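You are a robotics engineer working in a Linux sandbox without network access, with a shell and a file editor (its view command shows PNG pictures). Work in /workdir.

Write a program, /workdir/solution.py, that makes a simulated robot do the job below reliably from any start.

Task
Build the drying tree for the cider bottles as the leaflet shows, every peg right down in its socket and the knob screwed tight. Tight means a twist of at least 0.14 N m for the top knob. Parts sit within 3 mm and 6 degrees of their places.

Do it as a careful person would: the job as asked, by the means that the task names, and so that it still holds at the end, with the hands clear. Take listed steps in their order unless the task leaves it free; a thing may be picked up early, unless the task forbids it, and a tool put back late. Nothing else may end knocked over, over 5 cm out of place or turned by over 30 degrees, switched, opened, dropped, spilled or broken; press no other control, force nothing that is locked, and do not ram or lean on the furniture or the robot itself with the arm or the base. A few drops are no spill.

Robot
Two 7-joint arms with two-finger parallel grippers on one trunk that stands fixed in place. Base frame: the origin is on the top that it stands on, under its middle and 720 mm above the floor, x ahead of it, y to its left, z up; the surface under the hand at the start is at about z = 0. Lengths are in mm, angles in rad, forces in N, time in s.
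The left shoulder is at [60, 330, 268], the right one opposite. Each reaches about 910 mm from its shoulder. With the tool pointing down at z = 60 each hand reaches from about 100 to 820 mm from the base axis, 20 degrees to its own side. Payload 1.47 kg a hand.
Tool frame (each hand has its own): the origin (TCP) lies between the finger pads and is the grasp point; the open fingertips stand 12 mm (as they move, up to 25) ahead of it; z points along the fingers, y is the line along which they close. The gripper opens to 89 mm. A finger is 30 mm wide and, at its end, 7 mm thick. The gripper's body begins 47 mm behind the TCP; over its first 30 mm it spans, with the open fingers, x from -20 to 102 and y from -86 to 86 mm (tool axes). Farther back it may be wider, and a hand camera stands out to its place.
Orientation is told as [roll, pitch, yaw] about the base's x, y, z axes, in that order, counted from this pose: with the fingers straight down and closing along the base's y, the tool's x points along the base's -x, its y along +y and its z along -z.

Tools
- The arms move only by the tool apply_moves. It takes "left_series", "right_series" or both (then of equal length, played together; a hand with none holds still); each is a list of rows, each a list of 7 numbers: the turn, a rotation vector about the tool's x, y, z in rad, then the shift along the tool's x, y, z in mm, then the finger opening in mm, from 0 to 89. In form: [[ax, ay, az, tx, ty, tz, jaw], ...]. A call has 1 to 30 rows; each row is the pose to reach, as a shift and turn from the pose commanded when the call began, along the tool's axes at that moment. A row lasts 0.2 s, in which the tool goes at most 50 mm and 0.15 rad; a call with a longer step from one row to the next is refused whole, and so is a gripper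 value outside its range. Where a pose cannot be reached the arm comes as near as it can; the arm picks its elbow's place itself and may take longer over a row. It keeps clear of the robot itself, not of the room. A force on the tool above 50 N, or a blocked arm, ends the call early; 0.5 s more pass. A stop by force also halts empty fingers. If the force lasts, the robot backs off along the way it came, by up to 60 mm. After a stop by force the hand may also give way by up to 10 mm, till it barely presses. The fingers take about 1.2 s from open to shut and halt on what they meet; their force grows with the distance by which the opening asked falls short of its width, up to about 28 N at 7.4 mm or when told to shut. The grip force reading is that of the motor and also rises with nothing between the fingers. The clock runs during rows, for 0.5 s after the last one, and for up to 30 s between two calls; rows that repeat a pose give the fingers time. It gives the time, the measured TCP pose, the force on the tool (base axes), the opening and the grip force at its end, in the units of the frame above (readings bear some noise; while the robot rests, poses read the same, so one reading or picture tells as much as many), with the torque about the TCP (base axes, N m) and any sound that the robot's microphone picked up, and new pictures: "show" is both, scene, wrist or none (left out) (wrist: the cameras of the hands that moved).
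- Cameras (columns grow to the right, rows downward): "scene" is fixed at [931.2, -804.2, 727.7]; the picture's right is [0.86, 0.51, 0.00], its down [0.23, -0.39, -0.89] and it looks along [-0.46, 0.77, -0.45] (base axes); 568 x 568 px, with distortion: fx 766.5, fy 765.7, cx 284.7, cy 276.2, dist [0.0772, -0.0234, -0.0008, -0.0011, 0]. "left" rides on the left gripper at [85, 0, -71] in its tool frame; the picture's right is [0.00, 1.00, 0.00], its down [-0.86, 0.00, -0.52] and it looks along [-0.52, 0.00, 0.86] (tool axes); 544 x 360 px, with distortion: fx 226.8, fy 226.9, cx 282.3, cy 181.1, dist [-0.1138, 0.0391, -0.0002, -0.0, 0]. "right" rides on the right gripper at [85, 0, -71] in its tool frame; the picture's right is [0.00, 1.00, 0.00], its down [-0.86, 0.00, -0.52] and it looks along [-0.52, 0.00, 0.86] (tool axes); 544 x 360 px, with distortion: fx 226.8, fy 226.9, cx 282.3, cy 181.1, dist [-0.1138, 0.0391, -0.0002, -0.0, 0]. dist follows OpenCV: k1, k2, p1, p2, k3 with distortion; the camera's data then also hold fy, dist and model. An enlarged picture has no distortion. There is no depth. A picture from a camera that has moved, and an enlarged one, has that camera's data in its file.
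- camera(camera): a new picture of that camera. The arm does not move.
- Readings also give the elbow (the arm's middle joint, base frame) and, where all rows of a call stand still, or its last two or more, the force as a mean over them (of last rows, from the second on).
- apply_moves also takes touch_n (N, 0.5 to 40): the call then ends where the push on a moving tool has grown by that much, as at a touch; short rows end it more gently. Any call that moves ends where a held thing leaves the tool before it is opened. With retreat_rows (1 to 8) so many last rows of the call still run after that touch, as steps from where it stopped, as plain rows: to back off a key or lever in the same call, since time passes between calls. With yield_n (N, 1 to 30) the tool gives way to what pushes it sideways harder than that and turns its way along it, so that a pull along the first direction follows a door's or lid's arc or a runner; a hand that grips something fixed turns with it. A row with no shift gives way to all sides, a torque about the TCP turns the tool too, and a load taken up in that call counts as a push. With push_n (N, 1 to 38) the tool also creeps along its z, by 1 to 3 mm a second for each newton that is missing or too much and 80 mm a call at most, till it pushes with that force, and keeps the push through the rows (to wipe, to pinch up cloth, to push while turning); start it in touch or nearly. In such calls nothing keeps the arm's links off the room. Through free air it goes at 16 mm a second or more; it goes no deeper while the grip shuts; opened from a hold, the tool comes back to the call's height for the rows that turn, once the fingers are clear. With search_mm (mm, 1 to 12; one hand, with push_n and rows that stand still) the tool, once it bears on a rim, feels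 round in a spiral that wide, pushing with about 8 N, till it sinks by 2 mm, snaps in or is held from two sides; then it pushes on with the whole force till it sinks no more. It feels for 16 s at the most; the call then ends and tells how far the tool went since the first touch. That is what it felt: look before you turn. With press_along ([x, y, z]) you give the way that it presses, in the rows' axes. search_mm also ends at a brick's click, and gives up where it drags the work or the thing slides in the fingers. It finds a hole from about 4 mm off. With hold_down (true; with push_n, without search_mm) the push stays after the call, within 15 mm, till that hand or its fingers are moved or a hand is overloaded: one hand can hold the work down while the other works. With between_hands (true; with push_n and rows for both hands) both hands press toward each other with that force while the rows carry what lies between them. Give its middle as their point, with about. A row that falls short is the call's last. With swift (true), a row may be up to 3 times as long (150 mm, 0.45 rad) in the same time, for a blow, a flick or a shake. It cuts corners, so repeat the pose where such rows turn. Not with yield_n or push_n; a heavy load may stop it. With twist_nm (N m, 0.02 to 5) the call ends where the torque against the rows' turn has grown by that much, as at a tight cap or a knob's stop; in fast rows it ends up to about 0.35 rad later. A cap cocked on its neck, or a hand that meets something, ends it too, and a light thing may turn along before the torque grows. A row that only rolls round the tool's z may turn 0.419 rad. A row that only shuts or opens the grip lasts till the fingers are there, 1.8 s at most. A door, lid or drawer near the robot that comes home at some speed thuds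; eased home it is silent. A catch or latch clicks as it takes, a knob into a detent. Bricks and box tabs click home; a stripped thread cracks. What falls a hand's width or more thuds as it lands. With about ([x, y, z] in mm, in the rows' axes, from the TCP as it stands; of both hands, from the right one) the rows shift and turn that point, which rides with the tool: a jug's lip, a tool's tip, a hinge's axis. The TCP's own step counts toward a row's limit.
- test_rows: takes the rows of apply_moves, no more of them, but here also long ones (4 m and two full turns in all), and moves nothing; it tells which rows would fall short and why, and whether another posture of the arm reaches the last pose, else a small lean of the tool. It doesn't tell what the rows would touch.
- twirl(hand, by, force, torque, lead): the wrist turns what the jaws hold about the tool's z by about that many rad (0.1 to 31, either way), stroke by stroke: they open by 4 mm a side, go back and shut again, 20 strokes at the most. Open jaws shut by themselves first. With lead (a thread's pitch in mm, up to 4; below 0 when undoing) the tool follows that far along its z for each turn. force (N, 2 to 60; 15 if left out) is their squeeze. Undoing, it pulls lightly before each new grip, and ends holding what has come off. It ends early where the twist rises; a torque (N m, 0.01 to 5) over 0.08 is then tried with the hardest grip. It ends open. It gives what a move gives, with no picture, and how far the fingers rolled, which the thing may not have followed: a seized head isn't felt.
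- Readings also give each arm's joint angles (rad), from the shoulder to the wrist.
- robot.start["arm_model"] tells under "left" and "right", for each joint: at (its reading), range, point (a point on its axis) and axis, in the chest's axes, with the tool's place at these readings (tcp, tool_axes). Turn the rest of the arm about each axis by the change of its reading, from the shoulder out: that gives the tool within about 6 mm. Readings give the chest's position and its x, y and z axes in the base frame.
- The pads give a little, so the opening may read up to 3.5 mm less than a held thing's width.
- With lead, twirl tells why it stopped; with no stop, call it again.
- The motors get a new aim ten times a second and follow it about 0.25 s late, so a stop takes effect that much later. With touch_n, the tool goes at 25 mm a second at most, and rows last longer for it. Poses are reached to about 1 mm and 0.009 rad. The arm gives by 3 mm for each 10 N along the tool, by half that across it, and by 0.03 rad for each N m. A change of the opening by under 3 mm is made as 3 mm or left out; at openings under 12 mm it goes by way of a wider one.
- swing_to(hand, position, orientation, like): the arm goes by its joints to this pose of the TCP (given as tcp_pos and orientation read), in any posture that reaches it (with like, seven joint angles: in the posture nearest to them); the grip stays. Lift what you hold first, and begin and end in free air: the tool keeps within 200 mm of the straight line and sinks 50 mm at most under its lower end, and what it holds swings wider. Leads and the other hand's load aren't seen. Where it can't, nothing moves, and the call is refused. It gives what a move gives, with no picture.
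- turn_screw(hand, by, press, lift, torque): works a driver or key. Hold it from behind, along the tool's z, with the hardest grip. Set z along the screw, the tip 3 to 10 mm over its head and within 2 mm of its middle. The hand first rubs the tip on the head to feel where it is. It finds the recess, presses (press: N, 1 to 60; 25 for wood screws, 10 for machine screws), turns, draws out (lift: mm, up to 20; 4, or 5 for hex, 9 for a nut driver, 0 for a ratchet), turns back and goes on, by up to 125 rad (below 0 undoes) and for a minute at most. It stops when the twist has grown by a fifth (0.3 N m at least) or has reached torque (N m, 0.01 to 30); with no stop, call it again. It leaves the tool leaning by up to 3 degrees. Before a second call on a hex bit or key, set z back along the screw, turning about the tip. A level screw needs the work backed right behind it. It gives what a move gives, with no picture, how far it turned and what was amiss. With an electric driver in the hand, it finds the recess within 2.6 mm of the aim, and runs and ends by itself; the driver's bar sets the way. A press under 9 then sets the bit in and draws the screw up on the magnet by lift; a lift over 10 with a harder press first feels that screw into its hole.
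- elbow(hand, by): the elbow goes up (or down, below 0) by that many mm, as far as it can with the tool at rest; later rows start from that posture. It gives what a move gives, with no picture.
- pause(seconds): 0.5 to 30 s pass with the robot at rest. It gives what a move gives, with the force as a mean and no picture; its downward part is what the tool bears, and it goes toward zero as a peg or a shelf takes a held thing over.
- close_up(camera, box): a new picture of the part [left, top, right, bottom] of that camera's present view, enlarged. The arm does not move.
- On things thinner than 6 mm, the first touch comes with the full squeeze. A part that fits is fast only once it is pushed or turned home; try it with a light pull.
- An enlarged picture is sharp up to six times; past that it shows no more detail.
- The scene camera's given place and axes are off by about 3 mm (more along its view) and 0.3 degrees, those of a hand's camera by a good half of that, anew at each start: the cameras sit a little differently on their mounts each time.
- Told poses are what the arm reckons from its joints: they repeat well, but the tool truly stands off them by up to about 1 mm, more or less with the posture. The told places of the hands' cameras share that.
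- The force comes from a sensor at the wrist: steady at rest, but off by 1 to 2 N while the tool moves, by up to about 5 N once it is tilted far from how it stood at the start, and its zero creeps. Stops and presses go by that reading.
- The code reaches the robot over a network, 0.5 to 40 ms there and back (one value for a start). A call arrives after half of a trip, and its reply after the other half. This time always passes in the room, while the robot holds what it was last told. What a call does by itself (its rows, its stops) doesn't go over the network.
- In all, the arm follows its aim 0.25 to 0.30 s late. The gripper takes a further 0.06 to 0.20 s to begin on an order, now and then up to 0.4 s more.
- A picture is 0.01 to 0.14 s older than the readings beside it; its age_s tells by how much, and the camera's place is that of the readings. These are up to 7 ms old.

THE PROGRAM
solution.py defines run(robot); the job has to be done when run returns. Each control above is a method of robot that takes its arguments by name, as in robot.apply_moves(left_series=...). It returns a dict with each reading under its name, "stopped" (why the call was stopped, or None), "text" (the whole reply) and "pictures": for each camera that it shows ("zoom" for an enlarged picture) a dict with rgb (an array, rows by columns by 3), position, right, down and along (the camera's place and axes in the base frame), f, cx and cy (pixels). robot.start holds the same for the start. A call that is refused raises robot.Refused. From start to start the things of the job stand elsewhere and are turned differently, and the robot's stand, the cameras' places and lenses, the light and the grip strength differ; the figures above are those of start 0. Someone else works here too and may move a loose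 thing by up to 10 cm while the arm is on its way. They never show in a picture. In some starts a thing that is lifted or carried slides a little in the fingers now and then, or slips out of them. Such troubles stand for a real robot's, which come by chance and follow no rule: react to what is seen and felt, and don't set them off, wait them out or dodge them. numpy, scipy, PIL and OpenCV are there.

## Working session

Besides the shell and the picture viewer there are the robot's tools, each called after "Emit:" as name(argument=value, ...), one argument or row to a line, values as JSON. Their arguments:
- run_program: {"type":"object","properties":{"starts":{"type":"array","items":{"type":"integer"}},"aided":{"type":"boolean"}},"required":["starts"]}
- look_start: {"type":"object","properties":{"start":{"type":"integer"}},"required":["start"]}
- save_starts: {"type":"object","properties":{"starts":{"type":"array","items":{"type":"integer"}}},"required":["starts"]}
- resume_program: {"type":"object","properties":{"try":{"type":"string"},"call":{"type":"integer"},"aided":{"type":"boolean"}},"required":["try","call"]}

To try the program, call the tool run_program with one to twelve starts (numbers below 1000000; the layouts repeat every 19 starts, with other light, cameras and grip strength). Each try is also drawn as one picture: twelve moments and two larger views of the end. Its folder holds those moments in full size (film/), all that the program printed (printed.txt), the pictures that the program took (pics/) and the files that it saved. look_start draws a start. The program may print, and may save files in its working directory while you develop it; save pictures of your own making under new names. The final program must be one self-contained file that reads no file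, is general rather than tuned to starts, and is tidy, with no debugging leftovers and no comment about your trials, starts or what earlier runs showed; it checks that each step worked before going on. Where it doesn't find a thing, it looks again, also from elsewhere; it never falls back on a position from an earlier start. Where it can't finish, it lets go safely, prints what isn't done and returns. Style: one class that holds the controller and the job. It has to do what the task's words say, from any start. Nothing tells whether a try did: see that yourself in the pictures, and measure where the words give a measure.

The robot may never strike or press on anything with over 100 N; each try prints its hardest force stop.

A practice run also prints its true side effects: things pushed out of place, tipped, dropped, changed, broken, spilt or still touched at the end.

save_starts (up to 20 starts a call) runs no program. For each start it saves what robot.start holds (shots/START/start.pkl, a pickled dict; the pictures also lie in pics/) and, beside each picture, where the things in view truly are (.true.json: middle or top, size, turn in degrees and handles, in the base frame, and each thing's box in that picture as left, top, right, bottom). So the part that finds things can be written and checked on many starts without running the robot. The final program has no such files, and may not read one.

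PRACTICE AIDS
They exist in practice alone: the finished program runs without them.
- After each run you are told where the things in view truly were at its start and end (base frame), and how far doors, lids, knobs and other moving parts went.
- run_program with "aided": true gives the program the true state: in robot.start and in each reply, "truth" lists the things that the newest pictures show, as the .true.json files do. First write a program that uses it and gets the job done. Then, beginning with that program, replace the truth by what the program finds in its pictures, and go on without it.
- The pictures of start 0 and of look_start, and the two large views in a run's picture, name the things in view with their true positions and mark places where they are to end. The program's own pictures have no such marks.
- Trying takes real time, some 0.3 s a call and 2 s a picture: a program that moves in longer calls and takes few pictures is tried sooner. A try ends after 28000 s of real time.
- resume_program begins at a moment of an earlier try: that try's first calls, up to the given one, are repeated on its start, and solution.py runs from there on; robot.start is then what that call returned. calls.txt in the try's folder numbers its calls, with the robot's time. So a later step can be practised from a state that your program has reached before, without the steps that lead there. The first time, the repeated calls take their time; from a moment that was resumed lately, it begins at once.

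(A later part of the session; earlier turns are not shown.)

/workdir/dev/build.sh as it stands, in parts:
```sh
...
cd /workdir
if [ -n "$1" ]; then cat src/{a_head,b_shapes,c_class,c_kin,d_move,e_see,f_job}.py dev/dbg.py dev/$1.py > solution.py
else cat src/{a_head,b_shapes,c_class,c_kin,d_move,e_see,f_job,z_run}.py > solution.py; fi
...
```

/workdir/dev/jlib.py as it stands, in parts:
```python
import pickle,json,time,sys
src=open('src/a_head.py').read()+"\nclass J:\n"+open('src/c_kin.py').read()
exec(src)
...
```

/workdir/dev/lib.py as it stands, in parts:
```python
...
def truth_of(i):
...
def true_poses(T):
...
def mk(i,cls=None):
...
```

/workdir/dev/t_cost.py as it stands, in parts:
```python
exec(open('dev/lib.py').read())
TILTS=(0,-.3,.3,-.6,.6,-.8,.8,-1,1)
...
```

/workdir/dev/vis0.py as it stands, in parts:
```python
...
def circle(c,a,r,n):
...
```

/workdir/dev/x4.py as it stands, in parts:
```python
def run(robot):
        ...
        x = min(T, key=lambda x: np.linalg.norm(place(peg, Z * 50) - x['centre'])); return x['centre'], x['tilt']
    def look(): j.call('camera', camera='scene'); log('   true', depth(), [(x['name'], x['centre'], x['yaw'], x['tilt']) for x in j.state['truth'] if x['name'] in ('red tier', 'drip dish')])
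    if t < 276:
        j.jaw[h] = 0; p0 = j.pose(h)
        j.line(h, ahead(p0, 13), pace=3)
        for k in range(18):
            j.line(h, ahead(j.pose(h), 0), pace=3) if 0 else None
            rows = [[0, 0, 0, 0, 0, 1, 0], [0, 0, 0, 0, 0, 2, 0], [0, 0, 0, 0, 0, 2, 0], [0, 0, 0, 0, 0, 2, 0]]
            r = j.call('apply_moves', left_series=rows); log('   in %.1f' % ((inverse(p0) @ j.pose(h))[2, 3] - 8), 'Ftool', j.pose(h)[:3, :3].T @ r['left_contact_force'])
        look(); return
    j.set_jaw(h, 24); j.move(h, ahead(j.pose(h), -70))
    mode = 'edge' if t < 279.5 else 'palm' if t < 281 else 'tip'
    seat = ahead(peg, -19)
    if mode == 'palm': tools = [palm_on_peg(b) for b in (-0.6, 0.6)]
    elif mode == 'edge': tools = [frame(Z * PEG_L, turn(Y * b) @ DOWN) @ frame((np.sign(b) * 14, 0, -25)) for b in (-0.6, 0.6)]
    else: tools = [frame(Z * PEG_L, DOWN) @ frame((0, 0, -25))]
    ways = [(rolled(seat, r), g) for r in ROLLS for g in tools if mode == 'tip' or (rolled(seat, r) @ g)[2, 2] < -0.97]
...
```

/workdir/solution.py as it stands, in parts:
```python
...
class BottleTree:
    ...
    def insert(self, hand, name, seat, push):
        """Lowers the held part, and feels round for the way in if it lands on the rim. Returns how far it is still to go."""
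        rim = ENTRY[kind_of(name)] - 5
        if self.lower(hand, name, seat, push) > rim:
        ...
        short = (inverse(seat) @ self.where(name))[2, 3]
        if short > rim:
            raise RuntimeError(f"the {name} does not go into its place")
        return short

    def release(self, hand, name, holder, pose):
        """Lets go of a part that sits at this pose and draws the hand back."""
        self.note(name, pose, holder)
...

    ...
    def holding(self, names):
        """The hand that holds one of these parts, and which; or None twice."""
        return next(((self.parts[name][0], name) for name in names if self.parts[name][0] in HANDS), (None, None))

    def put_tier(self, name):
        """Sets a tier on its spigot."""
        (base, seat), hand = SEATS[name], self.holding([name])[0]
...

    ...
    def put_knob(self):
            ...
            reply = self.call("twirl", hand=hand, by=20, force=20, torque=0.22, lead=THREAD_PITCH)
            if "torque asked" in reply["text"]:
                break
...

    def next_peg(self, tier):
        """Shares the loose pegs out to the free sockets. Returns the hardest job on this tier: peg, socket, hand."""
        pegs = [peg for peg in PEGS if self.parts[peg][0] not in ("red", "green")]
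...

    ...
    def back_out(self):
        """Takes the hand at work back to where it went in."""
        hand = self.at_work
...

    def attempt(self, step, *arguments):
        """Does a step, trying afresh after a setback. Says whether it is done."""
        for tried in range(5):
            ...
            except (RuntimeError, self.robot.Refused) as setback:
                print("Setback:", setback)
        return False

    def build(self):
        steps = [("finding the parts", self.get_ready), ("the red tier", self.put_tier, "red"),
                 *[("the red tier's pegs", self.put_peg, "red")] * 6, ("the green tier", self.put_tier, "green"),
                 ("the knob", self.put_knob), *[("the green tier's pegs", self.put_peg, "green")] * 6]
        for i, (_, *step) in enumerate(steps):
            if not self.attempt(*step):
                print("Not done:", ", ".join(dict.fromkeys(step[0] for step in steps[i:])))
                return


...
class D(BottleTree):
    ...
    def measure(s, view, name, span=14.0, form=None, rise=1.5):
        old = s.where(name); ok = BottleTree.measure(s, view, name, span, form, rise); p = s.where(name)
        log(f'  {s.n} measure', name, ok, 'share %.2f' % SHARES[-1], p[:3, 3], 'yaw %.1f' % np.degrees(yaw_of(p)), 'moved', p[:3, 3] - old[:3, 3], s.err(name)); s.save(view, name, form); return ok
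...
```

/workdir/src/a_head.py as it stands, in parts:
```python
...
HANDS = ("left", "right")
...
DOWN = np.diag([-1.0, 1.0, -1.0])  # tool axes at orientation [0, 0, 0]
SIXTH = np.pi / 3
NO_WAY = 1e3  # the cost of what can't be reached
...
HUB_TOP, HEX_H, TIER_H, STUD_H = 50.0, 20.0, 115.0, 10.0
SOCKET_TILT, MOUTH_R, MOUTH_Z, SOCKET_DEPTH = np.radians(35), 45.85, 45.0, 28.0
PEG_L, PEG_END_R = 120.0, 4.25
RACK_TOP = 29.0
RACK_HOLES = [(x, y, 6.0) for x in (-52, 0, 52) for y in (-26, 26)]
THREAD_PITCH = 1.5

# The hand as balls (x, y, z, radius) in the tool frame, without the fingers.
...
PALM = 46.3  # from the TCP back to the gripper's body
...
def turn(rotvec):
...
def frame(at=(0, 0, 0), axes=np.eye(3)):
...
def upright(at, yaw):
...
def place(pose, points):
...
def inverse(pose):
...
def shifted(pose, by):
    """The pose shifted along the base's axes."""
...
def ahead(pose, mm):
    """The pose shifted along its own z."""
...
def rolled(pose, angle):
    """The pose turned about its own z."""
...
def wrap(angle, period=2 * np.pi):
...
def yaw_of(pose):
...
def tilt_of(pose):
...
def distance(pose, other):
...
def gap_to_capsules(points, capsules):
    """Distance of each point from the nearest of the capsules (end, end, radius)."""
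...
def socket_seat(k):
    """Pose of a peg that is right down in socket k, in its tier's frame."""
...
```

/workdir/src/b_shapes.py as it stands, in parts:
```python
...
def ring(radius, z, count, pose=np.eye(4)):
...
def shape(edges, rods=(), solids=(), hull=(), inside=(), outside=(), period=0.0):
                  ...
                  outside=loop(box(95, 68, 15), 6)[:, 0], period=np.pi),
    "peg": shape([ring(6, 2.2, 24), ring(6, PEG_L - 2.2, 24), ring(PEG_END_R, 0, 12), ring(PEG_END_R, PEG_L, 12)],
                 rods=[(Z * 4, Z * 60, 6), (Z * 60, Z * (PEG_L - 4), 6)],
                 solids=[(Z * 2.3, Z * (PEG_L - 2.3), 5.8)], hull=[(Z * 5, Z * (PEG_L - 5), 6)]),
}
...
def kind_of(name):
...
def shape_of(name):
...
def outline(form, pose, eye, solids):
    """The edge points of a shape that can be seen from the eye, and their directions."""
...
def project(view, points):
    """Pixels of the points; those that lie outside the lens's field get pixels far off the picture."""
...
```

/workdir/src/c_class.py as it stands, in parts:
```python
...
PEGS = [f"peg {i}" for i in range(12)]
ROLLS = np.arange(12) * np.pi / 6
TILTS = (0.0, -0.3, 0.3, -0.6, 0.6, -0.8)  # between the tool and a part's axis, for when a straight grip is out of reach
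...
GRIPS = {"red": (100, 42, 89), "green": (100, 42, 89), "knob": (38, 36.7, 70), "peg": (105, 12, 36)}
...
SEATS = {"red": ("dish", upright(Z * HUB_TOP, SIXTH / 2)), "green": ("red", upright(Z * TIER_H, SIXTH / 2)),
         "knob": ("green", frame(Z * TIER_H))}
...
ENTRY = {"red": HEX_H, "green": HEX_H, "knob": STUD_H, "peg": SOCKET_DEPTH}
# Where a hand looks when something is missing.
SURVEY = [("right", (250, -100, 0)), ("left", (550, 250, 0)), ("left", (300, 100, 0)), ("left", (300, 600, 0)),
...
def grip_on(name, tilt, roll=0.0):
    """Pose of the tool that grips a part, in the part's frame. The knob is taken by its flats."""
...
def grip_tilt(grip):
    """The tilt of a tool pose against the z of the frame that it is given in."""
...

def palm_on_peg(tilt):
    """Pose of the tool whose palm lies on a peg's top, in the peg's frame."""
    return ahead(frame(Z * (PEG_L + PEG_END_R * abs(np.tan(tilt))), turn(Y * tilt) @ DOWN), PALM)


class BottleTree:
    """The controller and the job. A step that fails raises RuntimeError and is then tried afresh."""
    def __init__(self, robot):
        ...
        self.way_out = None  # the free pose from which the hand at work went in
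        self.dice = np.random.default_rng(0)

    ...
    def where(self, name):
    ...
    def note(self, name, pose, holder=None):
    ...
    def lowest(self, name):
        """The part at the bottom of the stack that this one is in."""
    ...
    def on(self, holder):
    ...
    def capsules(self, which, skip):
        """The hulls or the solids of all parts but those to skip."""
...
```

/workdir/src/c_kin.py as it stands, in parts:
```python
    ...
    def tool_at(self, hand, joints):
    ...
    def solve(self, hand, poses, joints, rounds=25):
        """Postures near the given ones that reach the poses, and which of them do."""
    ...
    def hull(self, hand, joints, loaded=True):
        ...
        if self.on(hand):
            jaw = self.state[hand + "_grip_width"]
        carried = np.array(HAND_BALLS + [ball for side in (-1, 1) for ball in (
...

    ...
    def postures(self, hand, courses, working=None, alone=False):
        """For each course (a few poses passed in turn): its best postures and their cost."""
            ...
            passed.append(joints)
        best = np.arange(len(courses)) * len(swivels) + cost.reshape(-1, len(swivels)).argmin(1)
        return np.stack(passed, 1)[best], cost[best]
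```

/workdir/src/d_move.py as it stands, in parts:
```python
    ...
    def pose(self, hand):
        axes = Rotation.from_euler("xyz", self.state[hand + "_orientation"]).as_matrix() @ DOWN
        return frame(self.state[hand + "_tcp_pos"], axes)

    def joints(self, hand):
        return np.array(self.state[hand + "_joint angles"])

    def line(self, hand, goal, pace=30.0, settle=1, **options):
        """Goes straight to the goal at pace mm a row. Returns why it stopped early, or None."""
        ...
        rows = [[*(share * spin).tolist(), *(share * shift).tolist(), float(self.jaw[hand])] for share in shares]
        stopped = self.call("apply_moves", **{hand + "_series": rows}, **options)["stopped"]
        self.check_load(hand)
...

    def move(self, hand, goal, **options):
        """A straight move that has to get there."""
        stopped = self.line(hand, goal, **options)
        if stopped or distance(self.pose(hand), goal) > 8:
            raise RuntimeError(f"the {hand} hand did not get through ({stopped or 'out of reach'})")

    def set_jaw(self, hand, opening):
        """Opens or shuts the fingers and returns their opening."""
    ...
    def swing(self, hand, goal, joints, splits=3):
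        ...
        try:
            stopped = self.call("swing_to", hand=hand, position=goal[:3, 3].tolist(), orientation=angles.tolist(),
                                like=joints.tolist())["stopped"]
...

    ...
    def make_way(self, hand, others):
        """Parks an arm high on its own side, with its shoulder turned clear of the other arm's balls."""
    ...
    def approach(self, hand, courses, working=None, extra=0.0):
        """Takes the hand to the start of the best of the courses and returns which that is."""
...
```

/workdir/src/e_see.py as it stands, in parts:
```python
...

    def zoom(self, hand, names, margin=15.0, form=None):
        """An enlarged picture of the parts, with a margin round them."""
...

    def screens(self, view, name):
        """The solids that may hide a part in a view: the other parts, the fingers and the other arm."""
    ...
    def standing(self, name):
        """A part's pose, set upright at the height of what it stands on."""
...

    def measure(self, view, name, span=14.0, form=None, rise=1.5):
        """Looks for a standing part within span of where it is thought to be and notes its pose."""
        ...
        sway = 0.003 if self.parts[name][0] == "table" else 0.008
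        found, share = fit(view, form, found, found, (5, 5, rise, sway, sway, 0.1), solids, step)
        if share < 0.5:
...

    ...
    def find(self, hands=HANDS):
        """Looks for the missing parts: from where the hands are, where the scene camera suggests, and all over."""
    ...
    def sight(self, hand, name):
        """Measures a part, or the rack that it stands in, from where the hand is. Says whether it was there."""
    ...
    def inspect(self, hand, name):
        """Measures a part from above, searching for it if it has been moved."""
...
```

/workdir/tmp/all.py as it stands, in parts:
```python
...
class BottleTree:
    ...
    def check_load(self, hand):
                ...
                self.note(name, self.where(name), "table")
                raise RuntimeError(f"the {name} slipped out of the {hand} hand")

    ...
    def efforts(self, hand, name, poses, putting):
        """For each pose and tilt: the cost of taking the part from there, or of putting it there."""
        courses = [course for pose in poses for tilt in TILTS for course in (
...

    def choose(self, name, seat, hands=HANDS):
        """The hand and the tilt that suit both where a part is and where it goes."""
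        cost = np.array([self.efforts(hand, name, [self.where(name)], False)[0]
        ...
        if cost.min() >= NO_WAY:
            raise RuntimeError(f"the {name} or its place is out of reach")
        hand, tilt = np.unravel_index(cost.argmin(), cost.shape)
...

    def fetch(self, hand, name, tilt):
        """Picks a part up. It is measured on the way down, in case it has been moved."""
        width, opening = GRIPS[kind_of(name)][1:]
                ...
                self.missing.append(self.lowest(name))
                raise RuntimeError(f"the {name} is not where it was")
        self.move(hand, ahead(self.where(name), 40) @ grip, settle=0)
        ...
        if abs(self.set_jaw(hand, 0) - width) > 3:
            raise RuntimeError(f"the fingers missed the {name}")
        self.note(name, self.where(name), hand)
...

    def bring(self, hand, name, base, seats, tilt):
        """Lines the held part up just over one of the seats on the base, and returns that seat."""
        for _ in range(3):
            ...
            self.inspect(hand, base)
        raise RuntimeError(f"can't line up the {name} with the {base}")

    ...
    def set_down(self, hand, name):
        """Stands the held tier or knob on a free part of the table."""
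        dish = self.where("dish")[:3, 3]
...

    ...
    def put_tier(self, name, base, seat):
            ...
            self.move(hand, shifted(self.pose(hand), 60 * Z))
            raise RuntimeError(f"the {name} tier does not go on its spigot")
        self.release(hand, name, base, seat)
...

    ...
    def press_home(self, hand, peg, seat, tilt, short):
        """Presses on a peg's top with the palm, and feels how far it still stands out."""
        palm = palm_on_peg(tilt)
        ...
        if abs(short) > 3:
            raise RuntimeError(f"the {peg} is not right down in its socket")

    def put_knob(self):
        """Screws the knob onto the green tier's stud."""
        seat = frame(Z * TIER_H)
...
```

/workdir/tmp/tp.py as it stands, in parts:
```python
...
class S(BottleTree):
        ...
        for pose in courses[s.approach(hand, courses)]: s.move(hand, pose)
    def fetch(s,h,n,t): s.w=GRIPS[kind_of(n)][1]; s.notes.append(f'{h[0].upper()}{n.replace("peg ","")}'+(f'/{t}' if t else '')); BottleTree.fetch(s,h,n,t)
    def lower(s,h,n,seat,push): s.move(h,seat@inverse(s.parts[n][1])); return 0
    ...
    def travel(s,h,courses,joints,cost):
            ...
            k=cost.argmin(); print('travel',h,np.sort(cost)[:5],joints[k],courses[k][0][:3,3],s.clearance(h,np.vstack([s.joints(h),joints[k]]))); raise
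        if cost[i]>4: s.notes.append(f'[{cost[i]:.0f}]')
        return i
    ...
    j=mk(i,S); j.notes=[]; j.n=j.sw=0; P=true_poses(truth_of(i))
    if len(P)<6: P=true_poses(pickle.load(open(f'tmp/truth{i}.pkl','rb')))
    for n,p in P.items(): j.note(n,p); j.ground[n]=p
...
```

View /workdir/tmp/m.png

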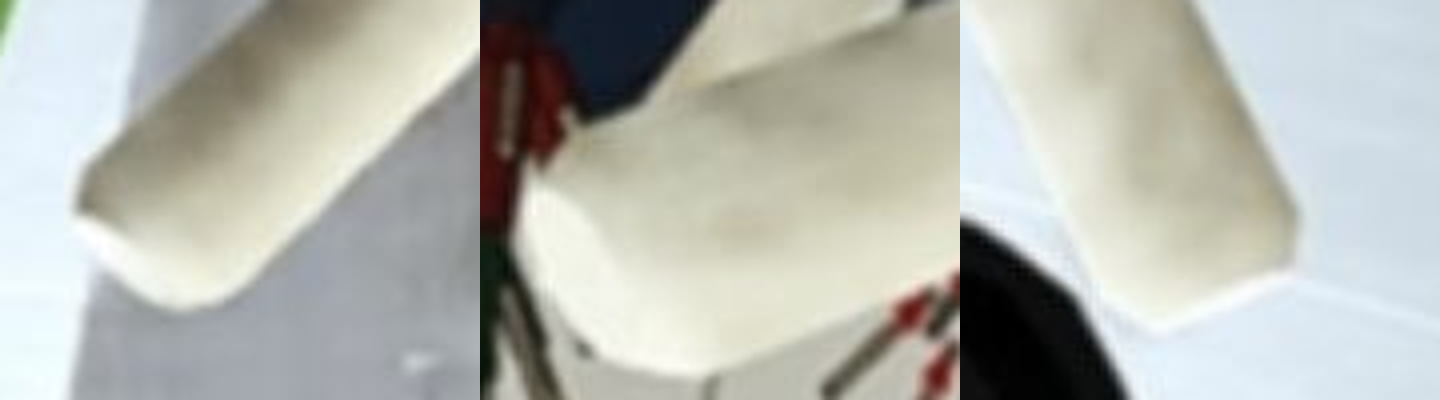

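```bash
cd /workdir && mkdir -p old && cp -r src old/src_013 && python - <<'EOF'
import re
def sub(f, a, b, n=1):
    s = open(f).read(); assert s.count(a) >= 1, (f, a); open(f, 'w').write(s.replace(a, b) if n == 0 else s.replace(a, b, n))
sub('src/a_head.py', 'PEG_L, PEG_END_R = 120.0, 4.25', 'PEG_L, PEG_END_R = 120.0, 4.8')
sub('src/a_head.py', 'THREAD_PITCH = 1.5\n', 'SPIGOT_PLAY = 0.06  # how far a tier can turn either way on its spigot\nTHREAD_PITCH = 1.5\n')
sub('src/b_shapes.py', '''    "peg": shape([ring(6, 2.2, 24), ring(6, PEG_L - 2.2, 24), ring(PEG_END_R, 0, 12), ring(PEG_END_R, PEG_L, 12)],
                 rods=[(Z * 4, Z * 60, 6), (Z * 60, Z * (PEG_L - 4), 6)],
                 solids=[(Z * 2.3, Z * (PEG_L - 2.3), 5.8)], hull=[(Z * 5, Z * (PEG_L - 5), 6)]),''',
'''    "peg": shape([ring(PEG_END_R, 0, 28), ring(PEG_END_R, PEG_L, 28)], rods=[(Z * 3, Z * (PEG_L - 3), 6)],
                 solids=[(Z * 3, Z * (PEG_L - 3), 5.8), (Z * 0.1, Z * (PEG_L - 0.1), 4.6)],
                 hull=[(Z * 5, Z * (PEG_L - 5), 6)]),''')
sub('src/c_class.py', '''def palm_on_peg(tilt):
    """Pose of the tool whose palm lies on a peg's top, in the peg's frame."""
    return ahead(frame(Z * (PEG_L + PEG_END_R * abs(np.tan(tilt))), turn(Y * tilt) @ DOWN), PALM)
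''', '''def palm_on_peg(tilt, roll):
    """Pose of the tool whose palm lies on a peg's top, in the peg's frame."""
    top = (PEG_L - GRIPS["peg"][0]) * np.cos(tilt) + PEG_END_R * abs(np.sin(tilt))
    return ahead(grip_on("peg", tilt, roll), PALM - top)
''')
sub('src/c_class.py', '''# Where a hand looks''', '''STROKE = 2.6  # of the wrist on the knob; a longer one would draw the elbow outward
KNOB_TORQUE = 0.22  # N m
# Where a hand looks''')
sub('src/c_class.py', '''        self.dice =''', '''        self.shunned = []  # such poses from which something went wrong
        self.proud = None  # a peg in its socket that may not be right down yet
        self.dice =''')
sub('src/c_kin.py', '''        best = np.arange(len(courses))''', '''        for pose in self.shunned:
            cost += 30 * (np.linalg.norm((poses[:, 0] - pose) * (1, 1, 1, 0.005), axis=(1, 2)) < 0.25)
        best = np.arange(len(courses))''')
sub('src/d_move.py', '''        """A straight move that has to get there."""
        stopped = self.line(hand, goal, **options)
''', '''        """A straight move that has to get there. An arm that had given under a load takes a second go."""
        stopped = self.line(hand, goal, **options)
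        if not stopped and distance(self.pose(hand), goal) > 2.5:
            stopped = self.line(hand, goal, **options)
''')
sub('src/e_see.py', 'span=14.0, form=None, rise=1.5):', 'span=14.0, form=None):')
sub('src/e_see.py', '(5, 5, rise, sway', '(5, 5, 2, sway')
sub('dev/dbg.py', 'form=None, rise=1.5):', 'form=None):')
sub('dev/dbg.py', 'span, form, rise)', 'span, form)')
EOF
cat > src/f_job.py <<'EOF'

    # ------------------------------------------------------------------ handling parts

    def lose(self, name):
        self.missing.append(self.lowest(name))
        raise RuntimeError(f"the {name} is not where it was")

    def check_load(self, hand):
        for name in self.on(hand):
            if abs(self.state[hand + "_grip_width"] - GRIPS[kind_of(name)][1]) > 4:
                self.note(name, self.where(name), "table")
                raise RuntimeError(f"the {name} slipped out of the {hand} hand")

    def holding(self, names):
        """The hand that holds one of these parts, and which; or None twice."""
        return next(((self.parts[name][0], name) for name in names if self.parts[name][0] in HANDS), (None, None))

    def pick_courses(self, name, pose, tilt):
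        return [[ahead(pose, up) @ grip_on(name, tilt, roll) for up in (85, 0, 140)] for roll in ROLLS]

    def put_courses(self, name, seats, grip):
        rolls = (0, STROKE / 2, STROKE, STROKE / 2) if name == "knob" else (0,)
        return [[ahead(seat, ENTRY[kind_of(name)] + 32) @ grip, *(rolled(seat @ grip, roll) for roll in rolls),
                 ahead(seat @ grip, -85)] for seat in seats]

    def efforts(self, hand, name, poses, putting):
        """For each pose and tilt: the cost of taking the part from there, or of putting it there."""
        courses = [course for pose in poses for tilt in TILTS for course in (
            self.put_courses(name, [rolled(pose, roll) for roll in ROLLS], grip_on(name, tilt)) if putting
            else self.pick_courses(name, pose, tilt))]
        jaw, self.jaw[hand] = self.jaw[hand], GRIPS[kind_of(name)][2]
        cost = self.postures(hand, courses, name, alone=True)[1]
        self.jaw[hand] = jaw
        return cost.reshape(len(poses), len(TILTS), -1).min(2) + 5 * np.abs(TILTS)

    def choose(self, name, seat, hands=HANDS):
        """The hand and the tilt that suit both where a part is and where it goes."""
        cost = np.array([self.efforts(hand, name, [self.where(name)], False)[0]
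                         + self.efforts(hand, name, [seat], True)[0] for hand in hands])
        if cost.min() >= NO_WAY:
            raise RuntimeError(f"the {name} or its place is out of reach")
        hand, tilt = np.unravel_index(cost.argmin(), cost.shape)
        return hands[hand], TILTS[tilt]

    def better_hand(self, name, courses, extra=0.0):
        return min(HANDS, key=lambda hand: (self.postures(hand, courses, name, alone=True)[1] + extra).min()
                   - (hand == self.at_work))

    def reach_for(self, hand, name, courses):
        """Brings the open fingers round a part. It is measured on the way down, in case it has been moved."""
        self.set_jaw(hand, GRIPS[kind_of(name)][2])
        grip = inverse(self.where(name)) @ courses[self.approach(hand, courses, name)][1]
        for up in (85, 45):
            self.move(hand, ahead(self.where(name), up) @ grip)
            if not self.sight(hand, name):
                self.lose(name)
        self.move(hand, ahead(self.where(name), 40) @ grip, settle=0)
        self.move(hand, self.where(name) @ grip, pace=5, touch_n=6)

    def fetch(self, hand, name, tilt):
        """Picks a part up."""
        height, width, _ = GRIPS[kind_of(name)]
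        self.reach_for(hand, name, self.pick_courses(name, self.where(name), tilt))
        if abs(self.set_jaw(hand, 0) - width) > 3:
            raise RuntimeError(f"the fingers missed the {name}")
        held = inverse(self.pose(hand)) @ self.where(name)
        self.parts[name] = hand, shifted(held, -Y * place(held, Z * height))
        self.move(hand, shifted(self.pose(hand), 35 * self.where(name)[:3, 2]), pace=10, settle=0)
        self.move(hand, shifted(self.pose(hand), 105 * Z))

    def carry(self, hand, name, pose):
        self.move(hand, pose @ inverse(self.parts[name][1]))

    def bring(self, hand, name, base, seats):
        """Lines the held part up just over one of the seats on the base, and returns that seat."""
        entry = ENTRY[kind_of(name)]
        for _ in range(3):
            last = self.where(base)
            courses = self.put_courses(name, [last @ seat for seat in seats], inverse(self.parts[name][1]))
            seat = seats[self.approach(hand, courses, name)]
            for _ in range(3):
                self.carry(hand, name, ahead(self.where(base) @ seat, entry + 32))
                view = self.zoom(hand, [name, base], 10)
                self.measure_load(view, hand)
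                if not self.measure(view, base) or distance(last, self.where(base)) > 12:
                    break
                if distance(self.where(name), ahead(self.where(base) @ seat, entry + 32)) < 3:
                    self.carry(hand, name, ahead(self.where(base) @ seat, entry + 8))
                    return self.where(base) @ seat
            self.inspect(hand, base)
        raise RuntimeError(f"can't line up the {name} with the {base}")

    def push_down(self, hand, seat, grip, push):
        """Goes down a seat's axis till the hand pushes so hard. Returns how far short of the seat that is."""
        self.carry_on = self.line(hand, ahead(seat, -3 - ARM_GIVE * push) @ grip, pace=2, touch_n=push)
        return (inverse(seat @ grip) @ self.pose(hand))[2, 3] / grip[2, 2]

    def lower(self, hand, name, seat, push):
        return self.push_down(hand, seat, inverse(self.parts[name][1]), push)

    def insert(self, hand, name, seat, push):
        """Lowers the held part, feeling round for the way in if it lands on the rim. Returns how short it stays."""
        rim, short = ENTRY[kind_of(name)] - 5, self.lower(hand, name, seat, push)
        if short > rim:
            self.line(hand, self.pose(hand), push_n=10, search_mm=4, press_along=(-self.parts[name][1][:3, 2]).tolist())
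            short = (inverse(seat) @ self.where(name))[2, 3]
        if short > rim:
            raise RuntimeError(f"the {name} does not go into its place")
        return short

    def release(self, hand, name, holder, pose):
        """Lets go of a part that sits at this pose and draws the hand back."""
        self.note(name, pose, holder)
        self.set_jaw(hand, GRIPS[kind_of(name)][2])
        self.move(hand, ahead(self.pose(hand), -85))

    def set_down(self, hand, name):
        """Stands the held tier or knob on a free part of the table."""
        dish = self.where("dish")[:3, 3]
        spots = np.array([dish + share * (pose[:3, 3] - dish) for pose in self.ground.values()
                          for share in (0.6, 0.7, 0.8, 0.9, 1.0)]) * (1, 1, 0)
        room = gap_to_capsules(spots + 20 * Z, self.capsules("hull", [name])) - shape_of(name)["size"]
        spots = spots[(room > 15) & (np.linalg.norm(spots - dish, axis=1) > 140)]
        spots = spots[self.efforts(hand, name, [frame(spot) for spot in spots], False)[:, 0].argsort()[:3]]
        seats, grip = [upright(spot, roll) for spot in spots for roll in ROLLS], inverse(self.parts[name][1])
        seat = seats[self.approach(hand, [[ahead(seat, up) @ grip for up in (85, 0)] for seat in seats], name)]
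        self.carry(hand, name, ahead(seat, 25))
        self.lower(hand, name, seat, 4)
        self.release(hand, name, "table", seat)

    def check_down(self, hand, name):
        """Looks whether a tier or the knob is right down on its base."""
        if not self.measure(self.zoom(hand, [name]), name, 6):
            self.inspect(hand, name)
        if abs(self.where(name)[2, 3] - self.standing(name)[2, 3]) > 2.5:
            raise RuntimeError(f"the {name} is not right down")

    # ------------------------------------------------------------------ the job

    def get_ready(self):
        for hand in HANDS:
            self.calibrate(hand)
        self.inspect("right", "dish")

    def put_tier(self, name):
        """Sets a tier on its spigot."""
        (base, seat), hand = SEATS[name], self.holding([name])[0]
        if self.parts[name][0] != base:
            if not hand:
                hand, tilt = self.choose(name, self.where(base) @ seat)
                self.fetch(hand, name, tilt)
            seat = self.bring(hand, name, base, [rolled(seat, k * SIXTH) for k in range(6)])
            if self.insert(hand, name, seat, 10) > 4:
                raise RuntimeError(f"the {name} tier does not go on its spigot")
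            self.release(hand, name, base, seat)
        self.check_down(self.at_work, name)

    def put_pegs(self, tier):
        while self.proud or self.free_sockets(tier):
            if self.proud:
                self.press_home(self.proud, tier)
            else:
                self.put_peg(tier)

    def free_sockets(self, tier):
        taken = [self.parts[peg][1] for peg in self.on(tier) if peg in PEGS]
        return [k for k in range(6) if all(distance(socket_seat(k), peg) > 10 for peg in taken)]

    def next_peg(self, tier):
        """Shares the loose pegs out to the free sockets. Returns the hardest job on this tier: peg, socket, hand."""
        pegs = [peg for peg in PEGS if self.parts[peg][0] not in ("red", "green")]
        sockets = [(name, k) for name in ("red", "green") for k in self.free_sockets(name)]
        taking = np.array([[self.efforts(hand, peg, [self.where(peg)], False)[0] for peg in pegs] for hand in HANDS])
        parts, putting = dict(self.parts), []
        for name, k in sockets:
            if name != tier:
                self.parts.update(green=SEATS["green"], knob=SEATS["knob"])
            putting.append([self.efforts(hand, pegs[0], [self.where(name) @ socket_seat(k)], True)[0] for hand in HANDS])
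        self.parts = parts
        cost = (taking[:, :, None] + np.swapaxes(putting, 0, 1)[:, None]).min(3)
        cost[HANDS.index(self.at_work)] -= 0.5
        pairs = [(i, j) for i, j in zip(*linear_sum_assignment(cost.min(0))) if sockets[j][0] == tier]
        i, j = max(pairs, key=lambda pair: cost[(slice(None), *pair)].min())
        return pegs[i], sockets[j][1], HANDS[cost[:, i, j].argmin()]

    def put_peg(self, tier):
        """Pushes a peg into a socket as hard as the fingers can without its sliding in them."""
        hand, peg = self.holding(PEGS)
        sockets = self.free_sockets(tier)
        if not hand:
            peg, k, hand = self.next_peg(tier)
            self.fetch(hand, peg, self.choose(peg, self.where(tier) @ socket_seat(k), [hand])[1])
            sockets = [k]
        seat = self.bring(hand, peg, tier, [rolled(socket_seat(k), roll) for k in sockets for roll in ROLLS])
        if not -2.5 < self.insert(hand, peg, seat, 16) < 1.0:
            self.proud = peg
        self.release(hand, peg, tier, seat)

    def press_home(self, peg, tier):
        """Presses on a peg's top with the palm, and feels how far it still stands out."""
        palms = [palm_on_peg(tilt, roll) for tilt in TILTS for roll in ROLLS]
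        seat, extra = self.where(peg), 5 * np.abs(np.repeat(TILTS, len(ROLLS)))
        courses = [[ahead(ahead(seat, 25) @ palm, -70), ahead(seat, 25) @ palm, seat @ palm] for palm in palms]
        hand = self.better_hand(peg, courses, extra)
        self.set_jaw(hand, GRIPS["peg"][2])
        palm = palms[self.approach(hand, courses, peg, extra)]
        if not self.sight(hand, tier):
            self.lose(tier)
        seat = self.where(peg)
        for push in (28, 38):
            self.move(hand, ahead(seat, 25) @ palm)
            short = self.push_down(hand, seat, palm, push)
            self.move(hand, shifted(self.pose(hand), 30 * seat[:3, 2]))
            if short < 1.5:
                break
        self.move(hand, self.way_out)
        if not -6 < short < 2.5:
            raise RuntimeError(f"the {peg} is not right down in its socket")
        self.proud = None

    def put_knob(self):
        """Screws the knob onto the green tier's stud."""
        seat, hand = SEATS["knob"][1], self.holding(["knob"])[0]
        if self.parts["knob"][0] == "green":
            hand = self.at_work
            self.reach_for(hand, "knob", self.put_courses(
                "knob", [rolled(self.where("knob"), roll) for roll in ROLLS], grip_on("knob", 0.0)))
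        else:
            if not hand:
                hand, tilt = self.choose("knob", self.where("green") @ seat)
                self.fetch(hand, "knob", tilt)
            if abs(grip_tilt(inverse(self.parts["knob"][1]))) > 0.1:
                self.set_down(hand, "knob")
                self.fetch(hand, "knob", 0.0)
            self.lower(hand, "knob", self.bring(hand, "knob", "green", [rolled(seat, roll) for roll in ROLLS]), 4)
            self.note("knob", self.where("knob"), "green")
        self.tighten(hand)
        self.release(hand, "knob", "green", self.where("green") @ seat)
        self.check_down(hand, "knob")

    def tighten(self, hand):
        """Turns the knob stroke by stroke, following it down its thread, till it takes the full twist."""
        start, left = self.pose(hand), self.parts["knob"][1][2, 3] - TIER_H
        for strokes in range(1, 25):
            reply = self.call("twirl", hand=hand, by=STROKE, force=20, torque=KNOB_TORQUE, lead=THREAD_PITCH)
            self.jaw[hand] = reply[hand + "_grip_width"]
            if "torque asked" in reply["text"]:
                return
            self.move(hand, ahead(start, min(strokes * STROKE / (2 * np.pi) * THREAD_PITCH, left)))
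        raise RuntimeError("the knob does not get tight")

    def twist_of(self, tier):
        """How far a tier is turned from its place in the tree."""
        return wrap(yaw_of(self.where(tier)) - yaw_of(self.where("dish")) - SIXTH / 2 * (tier == "red"), SIXTH)

    def centre_tiers(self):
        """Turns the tiers to the middle of their play. The green one takes the red one along."""
        for _ in range(3):
            courses = [[ahead(rolled(self.where("green"), roll), TIER_H + up) @ frame(axes=DOWN) for up in (85, 1)]
                       for roll in ROLLS]
            hand = self.better_hand("green", courses)
            self.set_jaw(hand, GRIPS["green"][2])
            self.approach(hand, courses, "green")
            if not (self.sight(hand, "red") and self.sight(hand, "green")):
                self.lose("green")
            red = self.twist_of("red")
            if max(abs(red), abs(self.twist_of("green"))) < 0.035:
                return
            self.reach_for(hand, "green", courses)
            self.set_jaw(hand, 0)
            middle = rolled(self.pose(hand), self.twist_of("green"))
            if abs(red) > 0.02:
                self.line(hand, rolled(middle, np.sign(red) * SPIGOT_PLAY))
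            self.line(hand, middle)
            self.release(hand, "green", "red", rolled(self.where("green"), -self.twist_of("green")))

    def back_out(self):
        """Takes the hand at work back to where it went in."""
        hand = self.at_work
        if self.way_out is not None:
            self.shunned.append(self.way_out)
            if not self.on(hand) and not self.jaw[hand]:
                self.set_jaw(hand, min(89.0, self.state[hand + "_grip_width"] + 24))
            self.line(hand, self.way_out, pace=15)

    def attempt(self, step, *arguments):
        """Does a step, trying afresh after a setback. Says whether it is done."""
        for tried in range(8):
            try:
                if tried:
                    self.back_out()
                self.find([self.at_work] if self.at_work else HANDS)
                step(*arguments)
                return True
            except (RuntimeError, self.robot.Refused) as setback:
                print("Setback:", setback)
        return False

    def clear_hands(self):
        self.make_way(self.at_work, [])

    def build(self):
        steps = [("finding the parts", self.get_ready), ("the red tier", self.put_tier, "red"),
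                 ("the red tier's pegs", self.put_pegs, "red"), ("the green tier", self.put_tier, "green"),
                 ("the knob", self.put_knob), ("the green tier's pegs", self.put_pegs, "green"),
                 ("centring the tiers", self.centre_tiers), ("parking the hands", self.clear_hands)]
        for i, (_, *step) in enumerate(steps):
            if not self.attempt(*step):
                print("Not done:", ", ".join(step[0] for step in steps[i:]))
                return
EOF
sed -i 's/        self.carry_on = self.line/        self.line/' src/f_job.py
sed -i 's/^SELF_MARGIN = .*/&\nARM_GIVE = 0.7  # at the most, in mm for each newton/' src/a_head.py
cat > dev/dbg.py <<'EOF'


import pickle, time, os
LOG = open('log.txt', 'w')
np.set_printoptions(suppress=True, precision=2, linewidth=220)
def log(*a): print(*a, file=LOG, flush=True)
TRUE = {'dish': 'drip dish', 'red': 'red tier', 'green': 'green tier', 'knob': 'top knob', 'peg': 'bottle peg'}
KEYS = ('jaw', 'mount', 'missing', 'parts', 'ground', 'at_work', 'proud', 'way_out', 'shunned')
class Halt(Exception): pass
class D(BottleTree):
    n = 0; views = 0; keep = True; halt_on_slip = False
    def __init__(s, robot, state=None):
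        if 'left' not in robot.start['pictures'] or 'right' not in robot.start['pictures']:
            robot.start['pictures'] = {h: robot.camera(camera=h)['pictures'][h] for h in HANDS}
        BottleTree.__init__(s, robot)
        if state: s.__dict__.update(pickle.load(open('/workdir/runs/' + state, 'rb')))
    def dump(s): pickle.dump({k: getattr(s, k) for k in KEYS if hasattr(s, k)}, open(f'state{s.n:03d}.pkl', 'wb'))
    def call(s, control, **a):
        s.n += 1
        try: r = BottleTree.call(s, control, **a)
        except s.robot.Refused as e: log(s.n, 'REFUSED', control, str(e)[:300]); s.n -= 0; raise
        h = a.get('hand') or ('left' if 'left_series' in a else 'right')
        if control not in ('camera', 'close_up'):
            extra = [l.replace('the force on the tool changed by as much as was asked', 'TOUCH').split('; the commanded pose')[0] for l in r['text'].split('\n') if l and not l.startswith(('left', 'right', 'chest', 't:'))]
            log(f'  {s.n}', r['t'], control[:5], h[0], {k: v for k, v in a.items() if 'series' not in k and k not in ('hand', 'like', 'orientation', 'position', 'press_along', 'lead', 'force', 'torque')} or '',
                r[h + '_tcp_pos'], r[h + '_orientation'], 'F', r[h + '_contact_force'], 'w', r[h + '_grip_width'], r[h + '_grasp_force'], str(extra)[:400] if extra else '',
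                *((s.joints(h), r['stopped']) if control == 'twirl' else ()))
        return r
    def truth(s): return [(t['name'], t['centre'], t['yaw'], t['tilt']) for t in s.state.get('truth') or []]
    def err(s, name):
        k = kind_of(name); T = [t for t in s.state.get('truth') or [] if t['name'] == TRUE.get(k)]
        if not T: return ''
        mid = {'dish': 35, 'red': 67.5, 'green': 62.5, 'knob': 18, 'peg': 60}[k]; p = s.where(name); c = place(p, Z * mid)
        t = min(T, key=lambda t: np.linalg.norm(c - t['centre']))
        y = '' if k == 'peg' else '%.1f' % np.degrees(wrap(yaw_of(p) - np.radians(t['yaw'] + 30 * (k == 'dish')), SIXTH / (1 + (k == 'knob'))))
        return f"err {c - t['centre']} yaw {y} tilt {np.degrees(tilt_of(p)):.1f}/{t['tilt']}"
    def save(s, view, name, form=None):
        if not s.keep: return
        s.views += 1
        im = (view['image'] * 255).astype(np.uint8); im = cv2.resize(im, None, fx=2, fy=2, interpolation=cv2.INTER_CUBIC)
        pts = outline(form or shape_of(name), s.where(name), view['eye'], s.screens(view, name))[0]
        for u in project(view, pts): cv2.circle(im, tuple(int(x) for x in np.round((u + .5) * 2 - .5)), 1, (255, 255, 0), -1)
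        cv2.imwrite(f'v{s.n:03d}_{name.replace(" ", "")}.jpg', im[..., ::-1], [cv2.IMWRITE_JPEG_QUALITY, 80])
    def case(s, view, name, kind):
        v = dict(view, image=cv2.imencode('.png', np.round(view['image'] * 255).astype(np.uint8))[1])
        pickle.dump(dict(view=v, name=name, state={k: x for k, x in s.state.items() if k not in ('pictures', 'text', 'arm_model')}, **{k: getattr(s, k) for k in KEYS if hasattr(s, k)}, arms=s.arms), open(f'case{s.n:03d}_{kind}.pkl', 'wb'))
    def measure(s, view, name, span=14.0, form=None):
        old = s.where(name); ok = BottleTree.measure(s, view, name, span, form); p = s.where(name)
        if not ok: s.case(view, name, 'miss')
        log(f'  {s.n} measure', name, ok, 'share %.2f' % SHARES[-1], p[:3, 3], 'yaw %.1f' % np.degrees(yaw_of(p)), 'moved', p[:3, 3] - old[:3, 3], s.err(name)); s.save(view, name, form); return ok
    def measure_lean(s, view, peg):
        r = BottleTree.measure_lean(s, view, peg); log(f'  {s.n} lean', peg, 'share %.2f' % SHARES[-1], s.err(peg)); s.save(view, peg); return r
    def measure_load(s, view, hand):
        name = s.on(hand)[0]; s.case(view, name, 'load'); old = s.parts[name][1]; ok = BottleTree.measure_load(s, view, hand); d = s.parts[name][1] @ inverse(old)
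        log(f'  {s.n} load', name, ok, 'shares', np.array(SHARES[-2:]), 'slid', d[:3, 3], np.degrees(Rotation.from_matrix(d[:3, :3]).as_rotvec()), s.err(name)); s.save(view, name); return ok
    def travel(s, hand, courses, joints, cost):
        i = BottleTree.travel(s, hand, courses, joints, cost); log('  travel', hand, 'cost %.1f' % cost[i], 'posture off', abs(s.joints(hand) - joints[i, 0]).max().round(2)); return i
    def check_load(s, hand):
        held = s.on(hand); parts = dict(s.parts)
        try: BottleTree.check_load(s, hand)
        except RuntimeError as e:
            log(s.n, 'SLIP', e, s.state['text'][-300:]); after, s.parts = s.parts, parts; s.dump(); s.parts = after
            if s.halt_on_slip:
                s.call('pause', seconds=2)
                for c in ('scene', *HANDS): s.call('camera', camera=c); log('  truth', c, s.truth())
                raise Halt(f'{e} at call {s.n - 4}')
            raise
SHARES = []
_fit = fit
def fit(*a):
    r = _fit(*a); SHARES.append(r[1]); return r
def _wrap(name):
    f = getattr(BottleTree, name)
    def g(s, *a, **k):
        log(f'{s.n} t={s.state["t"]} {name}', *[x for x in a if not isinstance(x, np.ndarray) and not isinstance(x, list)])
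        if name in ('put_tier', 'put_peg', 'put_knob', 'centre_tiers', 'press_home'): s.dump()
        try: r = f(s, *a, **k)
        except RuntimeError as e: log(f'{s.n} FAIL in {name}:', e); raise
        if name == 'calibrate': log('mount', s.mount[a[0]][:3, 3], 1e3 * Rotation.from_matrix(s.mount[a[0]][:3, :3]).as_rotvec())
        if name == 'push_down': log('  short %.1f' % r)
        if name == 'centre_tiers': log('  twists', np.degrees([s.twist_of('red'), s.twist_of('green')]), s.truth()[:3])
        return r
    setattr(D, name, g)
for _n in 'find calibrate inspect put_tier put_peg put_knob fetch bring push_down release set_down press_home tighten centre_tiers back_out'.split(): _wrap(_n)
EOF
cat > dev/full.py <<'EOF'
def run(robot):
    j = D(robot); j.halt_on_slip = True; t0 = time.process_time()
    try: j.build()
    except Halt as e: print('HALT', e)
    print('calls', j.n, 't', j.state['t'], 'cpu %.0f' % (time.process_time() - t0))
EOF
cat > dev/t_plan.py <<'EOF'
exec(open('dev/lib.py').read())
class S(BottleTree):
    notes=None
    def setq(s,h,q):
        T=s.tool_at(h,q)[0]; s.state[h+'_joint angles']=q; s.state[h+'_tcp_pos']=T[:3,3]; s.state[h+'_orientation']=Rotation.from_matrix(T[:3,:3]@DOWN).as_euler('xyz')
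    def call(s,c,**a):
        s.n+=1
        if c=='swing_to': s.setq(a['hand'],np.array(a['like'])); s.sw+=1
        if c=='apply_moves':
            h='left' if 'left_series' in a else 'right'; P=s.pose(h); q=s.joints(h)[None]
            r=np.array(a[h+'_series'][-1]); q,ok=s.solve(h,(P@frame(r[3:6],turn(r[:3])))[None],q,15); s.setq(h,q[0])
            s.state[h+'_grip_width']=r[6] if r[6] else s.w
        return dict(s.state,stopped=None,text='torque asked')
    def zoom(s,*a,**k): return dict(axes=np.eye(3))
    def measure(s,*a,**k): return True
    measure_load=measure_lean=measure
    def calibrate(s,hand):
        stops = ((240, 0), (240, 2.1), (135, 3.2), (135, 1.6), (135, 0))
        courses = [[frame(s.where("dish")[:3, 3] + up * Z, turn(Z * (roll + by)) @ DOWN) for up, by in stops] for roll in ROLLS]
        for pose in courses[s.approach(hand, courses)]: s.move(hand, pose)
    def fetch(s,h,n,t): s.w=GRIPS[kind_of(n)][1]; s.notes.append(f'{h[0].upper()}{n.replace("peg ","")}'+(f'/{t}' if t else '')); BottleTree.fetch(s,h,n,t)
    def push_down(s,h,seat,grip,push):
        s.move(h,seat@grip)
        if push==28 and abs(grip_tilt(grip))>0.1: s.notes.append('p%.1f'%grip_tilt(grip))
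        return 1.2 if push==16 else 0
    def travel(s,h,courses,joints,cost):
        i=BottleTree.travel(s,h,courses,joints,cost)
        if cost[i]>7: s.notes.append(f'[{cost[i]:.0f}]')
        return i
    def twist_of(s,t): return 0.05
for i in map(int,sys.argv[1:]):
    j=mk(i,S); j.notes=[]; j.n=j.sw=0; P=true_poses(truth_of(i))
    if len(P)<6: P=true_poses(pickle.load(open(f'tmp/truth{i}.pkl','rb')))
    for n,p in P.items(): j.note(n,p); j.ground[n]=p
    j.missing=[]; t0=time.time()
    j.build()
    print(i,'%.0fs'%(time.time()-t0),j.n,j.sw,' '.join(j.notes),flush=True)
EOF
dev/build.sh full; export OMP_NUM_THREADS=1; (python dev/t_plan.py 13 0 8 10 > tmp/plan_a.txt 2>&1 &); python dev/t_plan.py 2 14 15 18 > tmp/plan_b.txt 2>&1; sleep 20; cat tmp/plan_?.txt | cut -c1-300
```

```text
1341 solution.py
Setback: the right arm finds no free way
Setback: the right arm finds no free way
Setback: the right arm finds no free way
Setback: the right arm finds no free way
Setback: the right arm finds no free way
Setback: the right arm finds no free way
Setback: the right arm finds no free way
Setback: the right arm finds no free way
Not done: the red tier's pegs, the green tier, the knob, the green tier's pegs, centring the tiers, parking the hands
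13 12s 65 14 Rred R4/-0.8
0 61s 398 99 Rred R7/-0.6 [9] p-0.6 L9/-0.3 p-0.3 L4 L2 L8 L3 Lgreen Lknob L6/-0.3 p0.3 L11 L1 L10 L5 L0
8 58s 411 112 Lred L8 R4 L7 L2 L0 L10 Lgreen Lknob R3 L1 R5 L11 L9 L6
10 61s 424 113 Lred L11/0.3 p0.3 L8 R4 L1 R5 L9 Lgreen Lknob/0.3 Lknob L2/-0.3 L10 R3 L6 L7 L0
2 51s 406 107 Lred L8 R5 L7 L0 L6 L1 Lgreen Lknob L11 L2 R4 L3 L9 L10
14 61s 429 118 Lred R5 L8 R3 L9 R4 L7 Lgreen Lknob/0.3 Lknob L2/0.3 p0.3 R0 R1 L6 L10 L11
15 60s 414 103 Lred L10 R5 L3 L7 L9 L2 Lgreen Lknob/0.3 Lknob L11 R4 L8 L0 L6 L1
18 47s 403 104 Lred L8/0.3 p0.3 L2/0.3 L7 L1 L3 L0 Lgreen Lknob L11/0.3 p0.3 R4 L10 R5 L9 L6
```

```bash
cd /workdir && cat > dev/t_sock.py <<'EOF'
exec(open('dev/lib.py').read())
for i in map(int,sys.argv[1:]):
    j=mk(i); P=true_poses(truth_of(i))
    if len(P)<6: P=true_poses(pickle.load(open(f'tmp/truth{i}.pkl','rb')))
    for n,p in P.items(): j.note(n,p); j.ground[n]=p
    j.parts['red']=SEATS['red']
    for tier in ('red','green'):
        for k in range(6):
            seat=j.where(tier)@socket_seat(k); out=[]
            for h in HANDS:
                put=j.efforts(h,'peg 0',[seat],True)[0]
                j.jaw[h]=36
                palms=[palm_on_peg(t,r) for t in TILTS for r in ROLLS]
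                c=j.postures(h,[[ahead(ahead(seat,25)@p,-70),ahead(seat,25)@p,seat@p] for p in palms],'peg 0',alone=True)[1].reshape(len(TILTS),-1).min(1)
                out+=[np.minimum(put,99).round().astype(int),np.minimum(c,99).round().astype(int)]
            if min(out[0].min(),out[2].min())>4 or min(out[1].min(),out[3].min())>4: print(i,tier,k,place(seat,Z*120).round(),'L put',out[0],'palm',out[1],'R put',out[2],'palm',out[3])
        j.parts.update(green=SEATS['green'],knob=SEATS['knob'])
EOF
OMP_NUM_THREADS=1 python dev/t_sock.py 13 0
```

```text
13 red 3 [172. 340. 170.] L put [99 99 99 99 99 99] palm [99 99 99 99 99 99] R put [99 99 99 99 99  8] palm [99 99 99 99 99 99]
```

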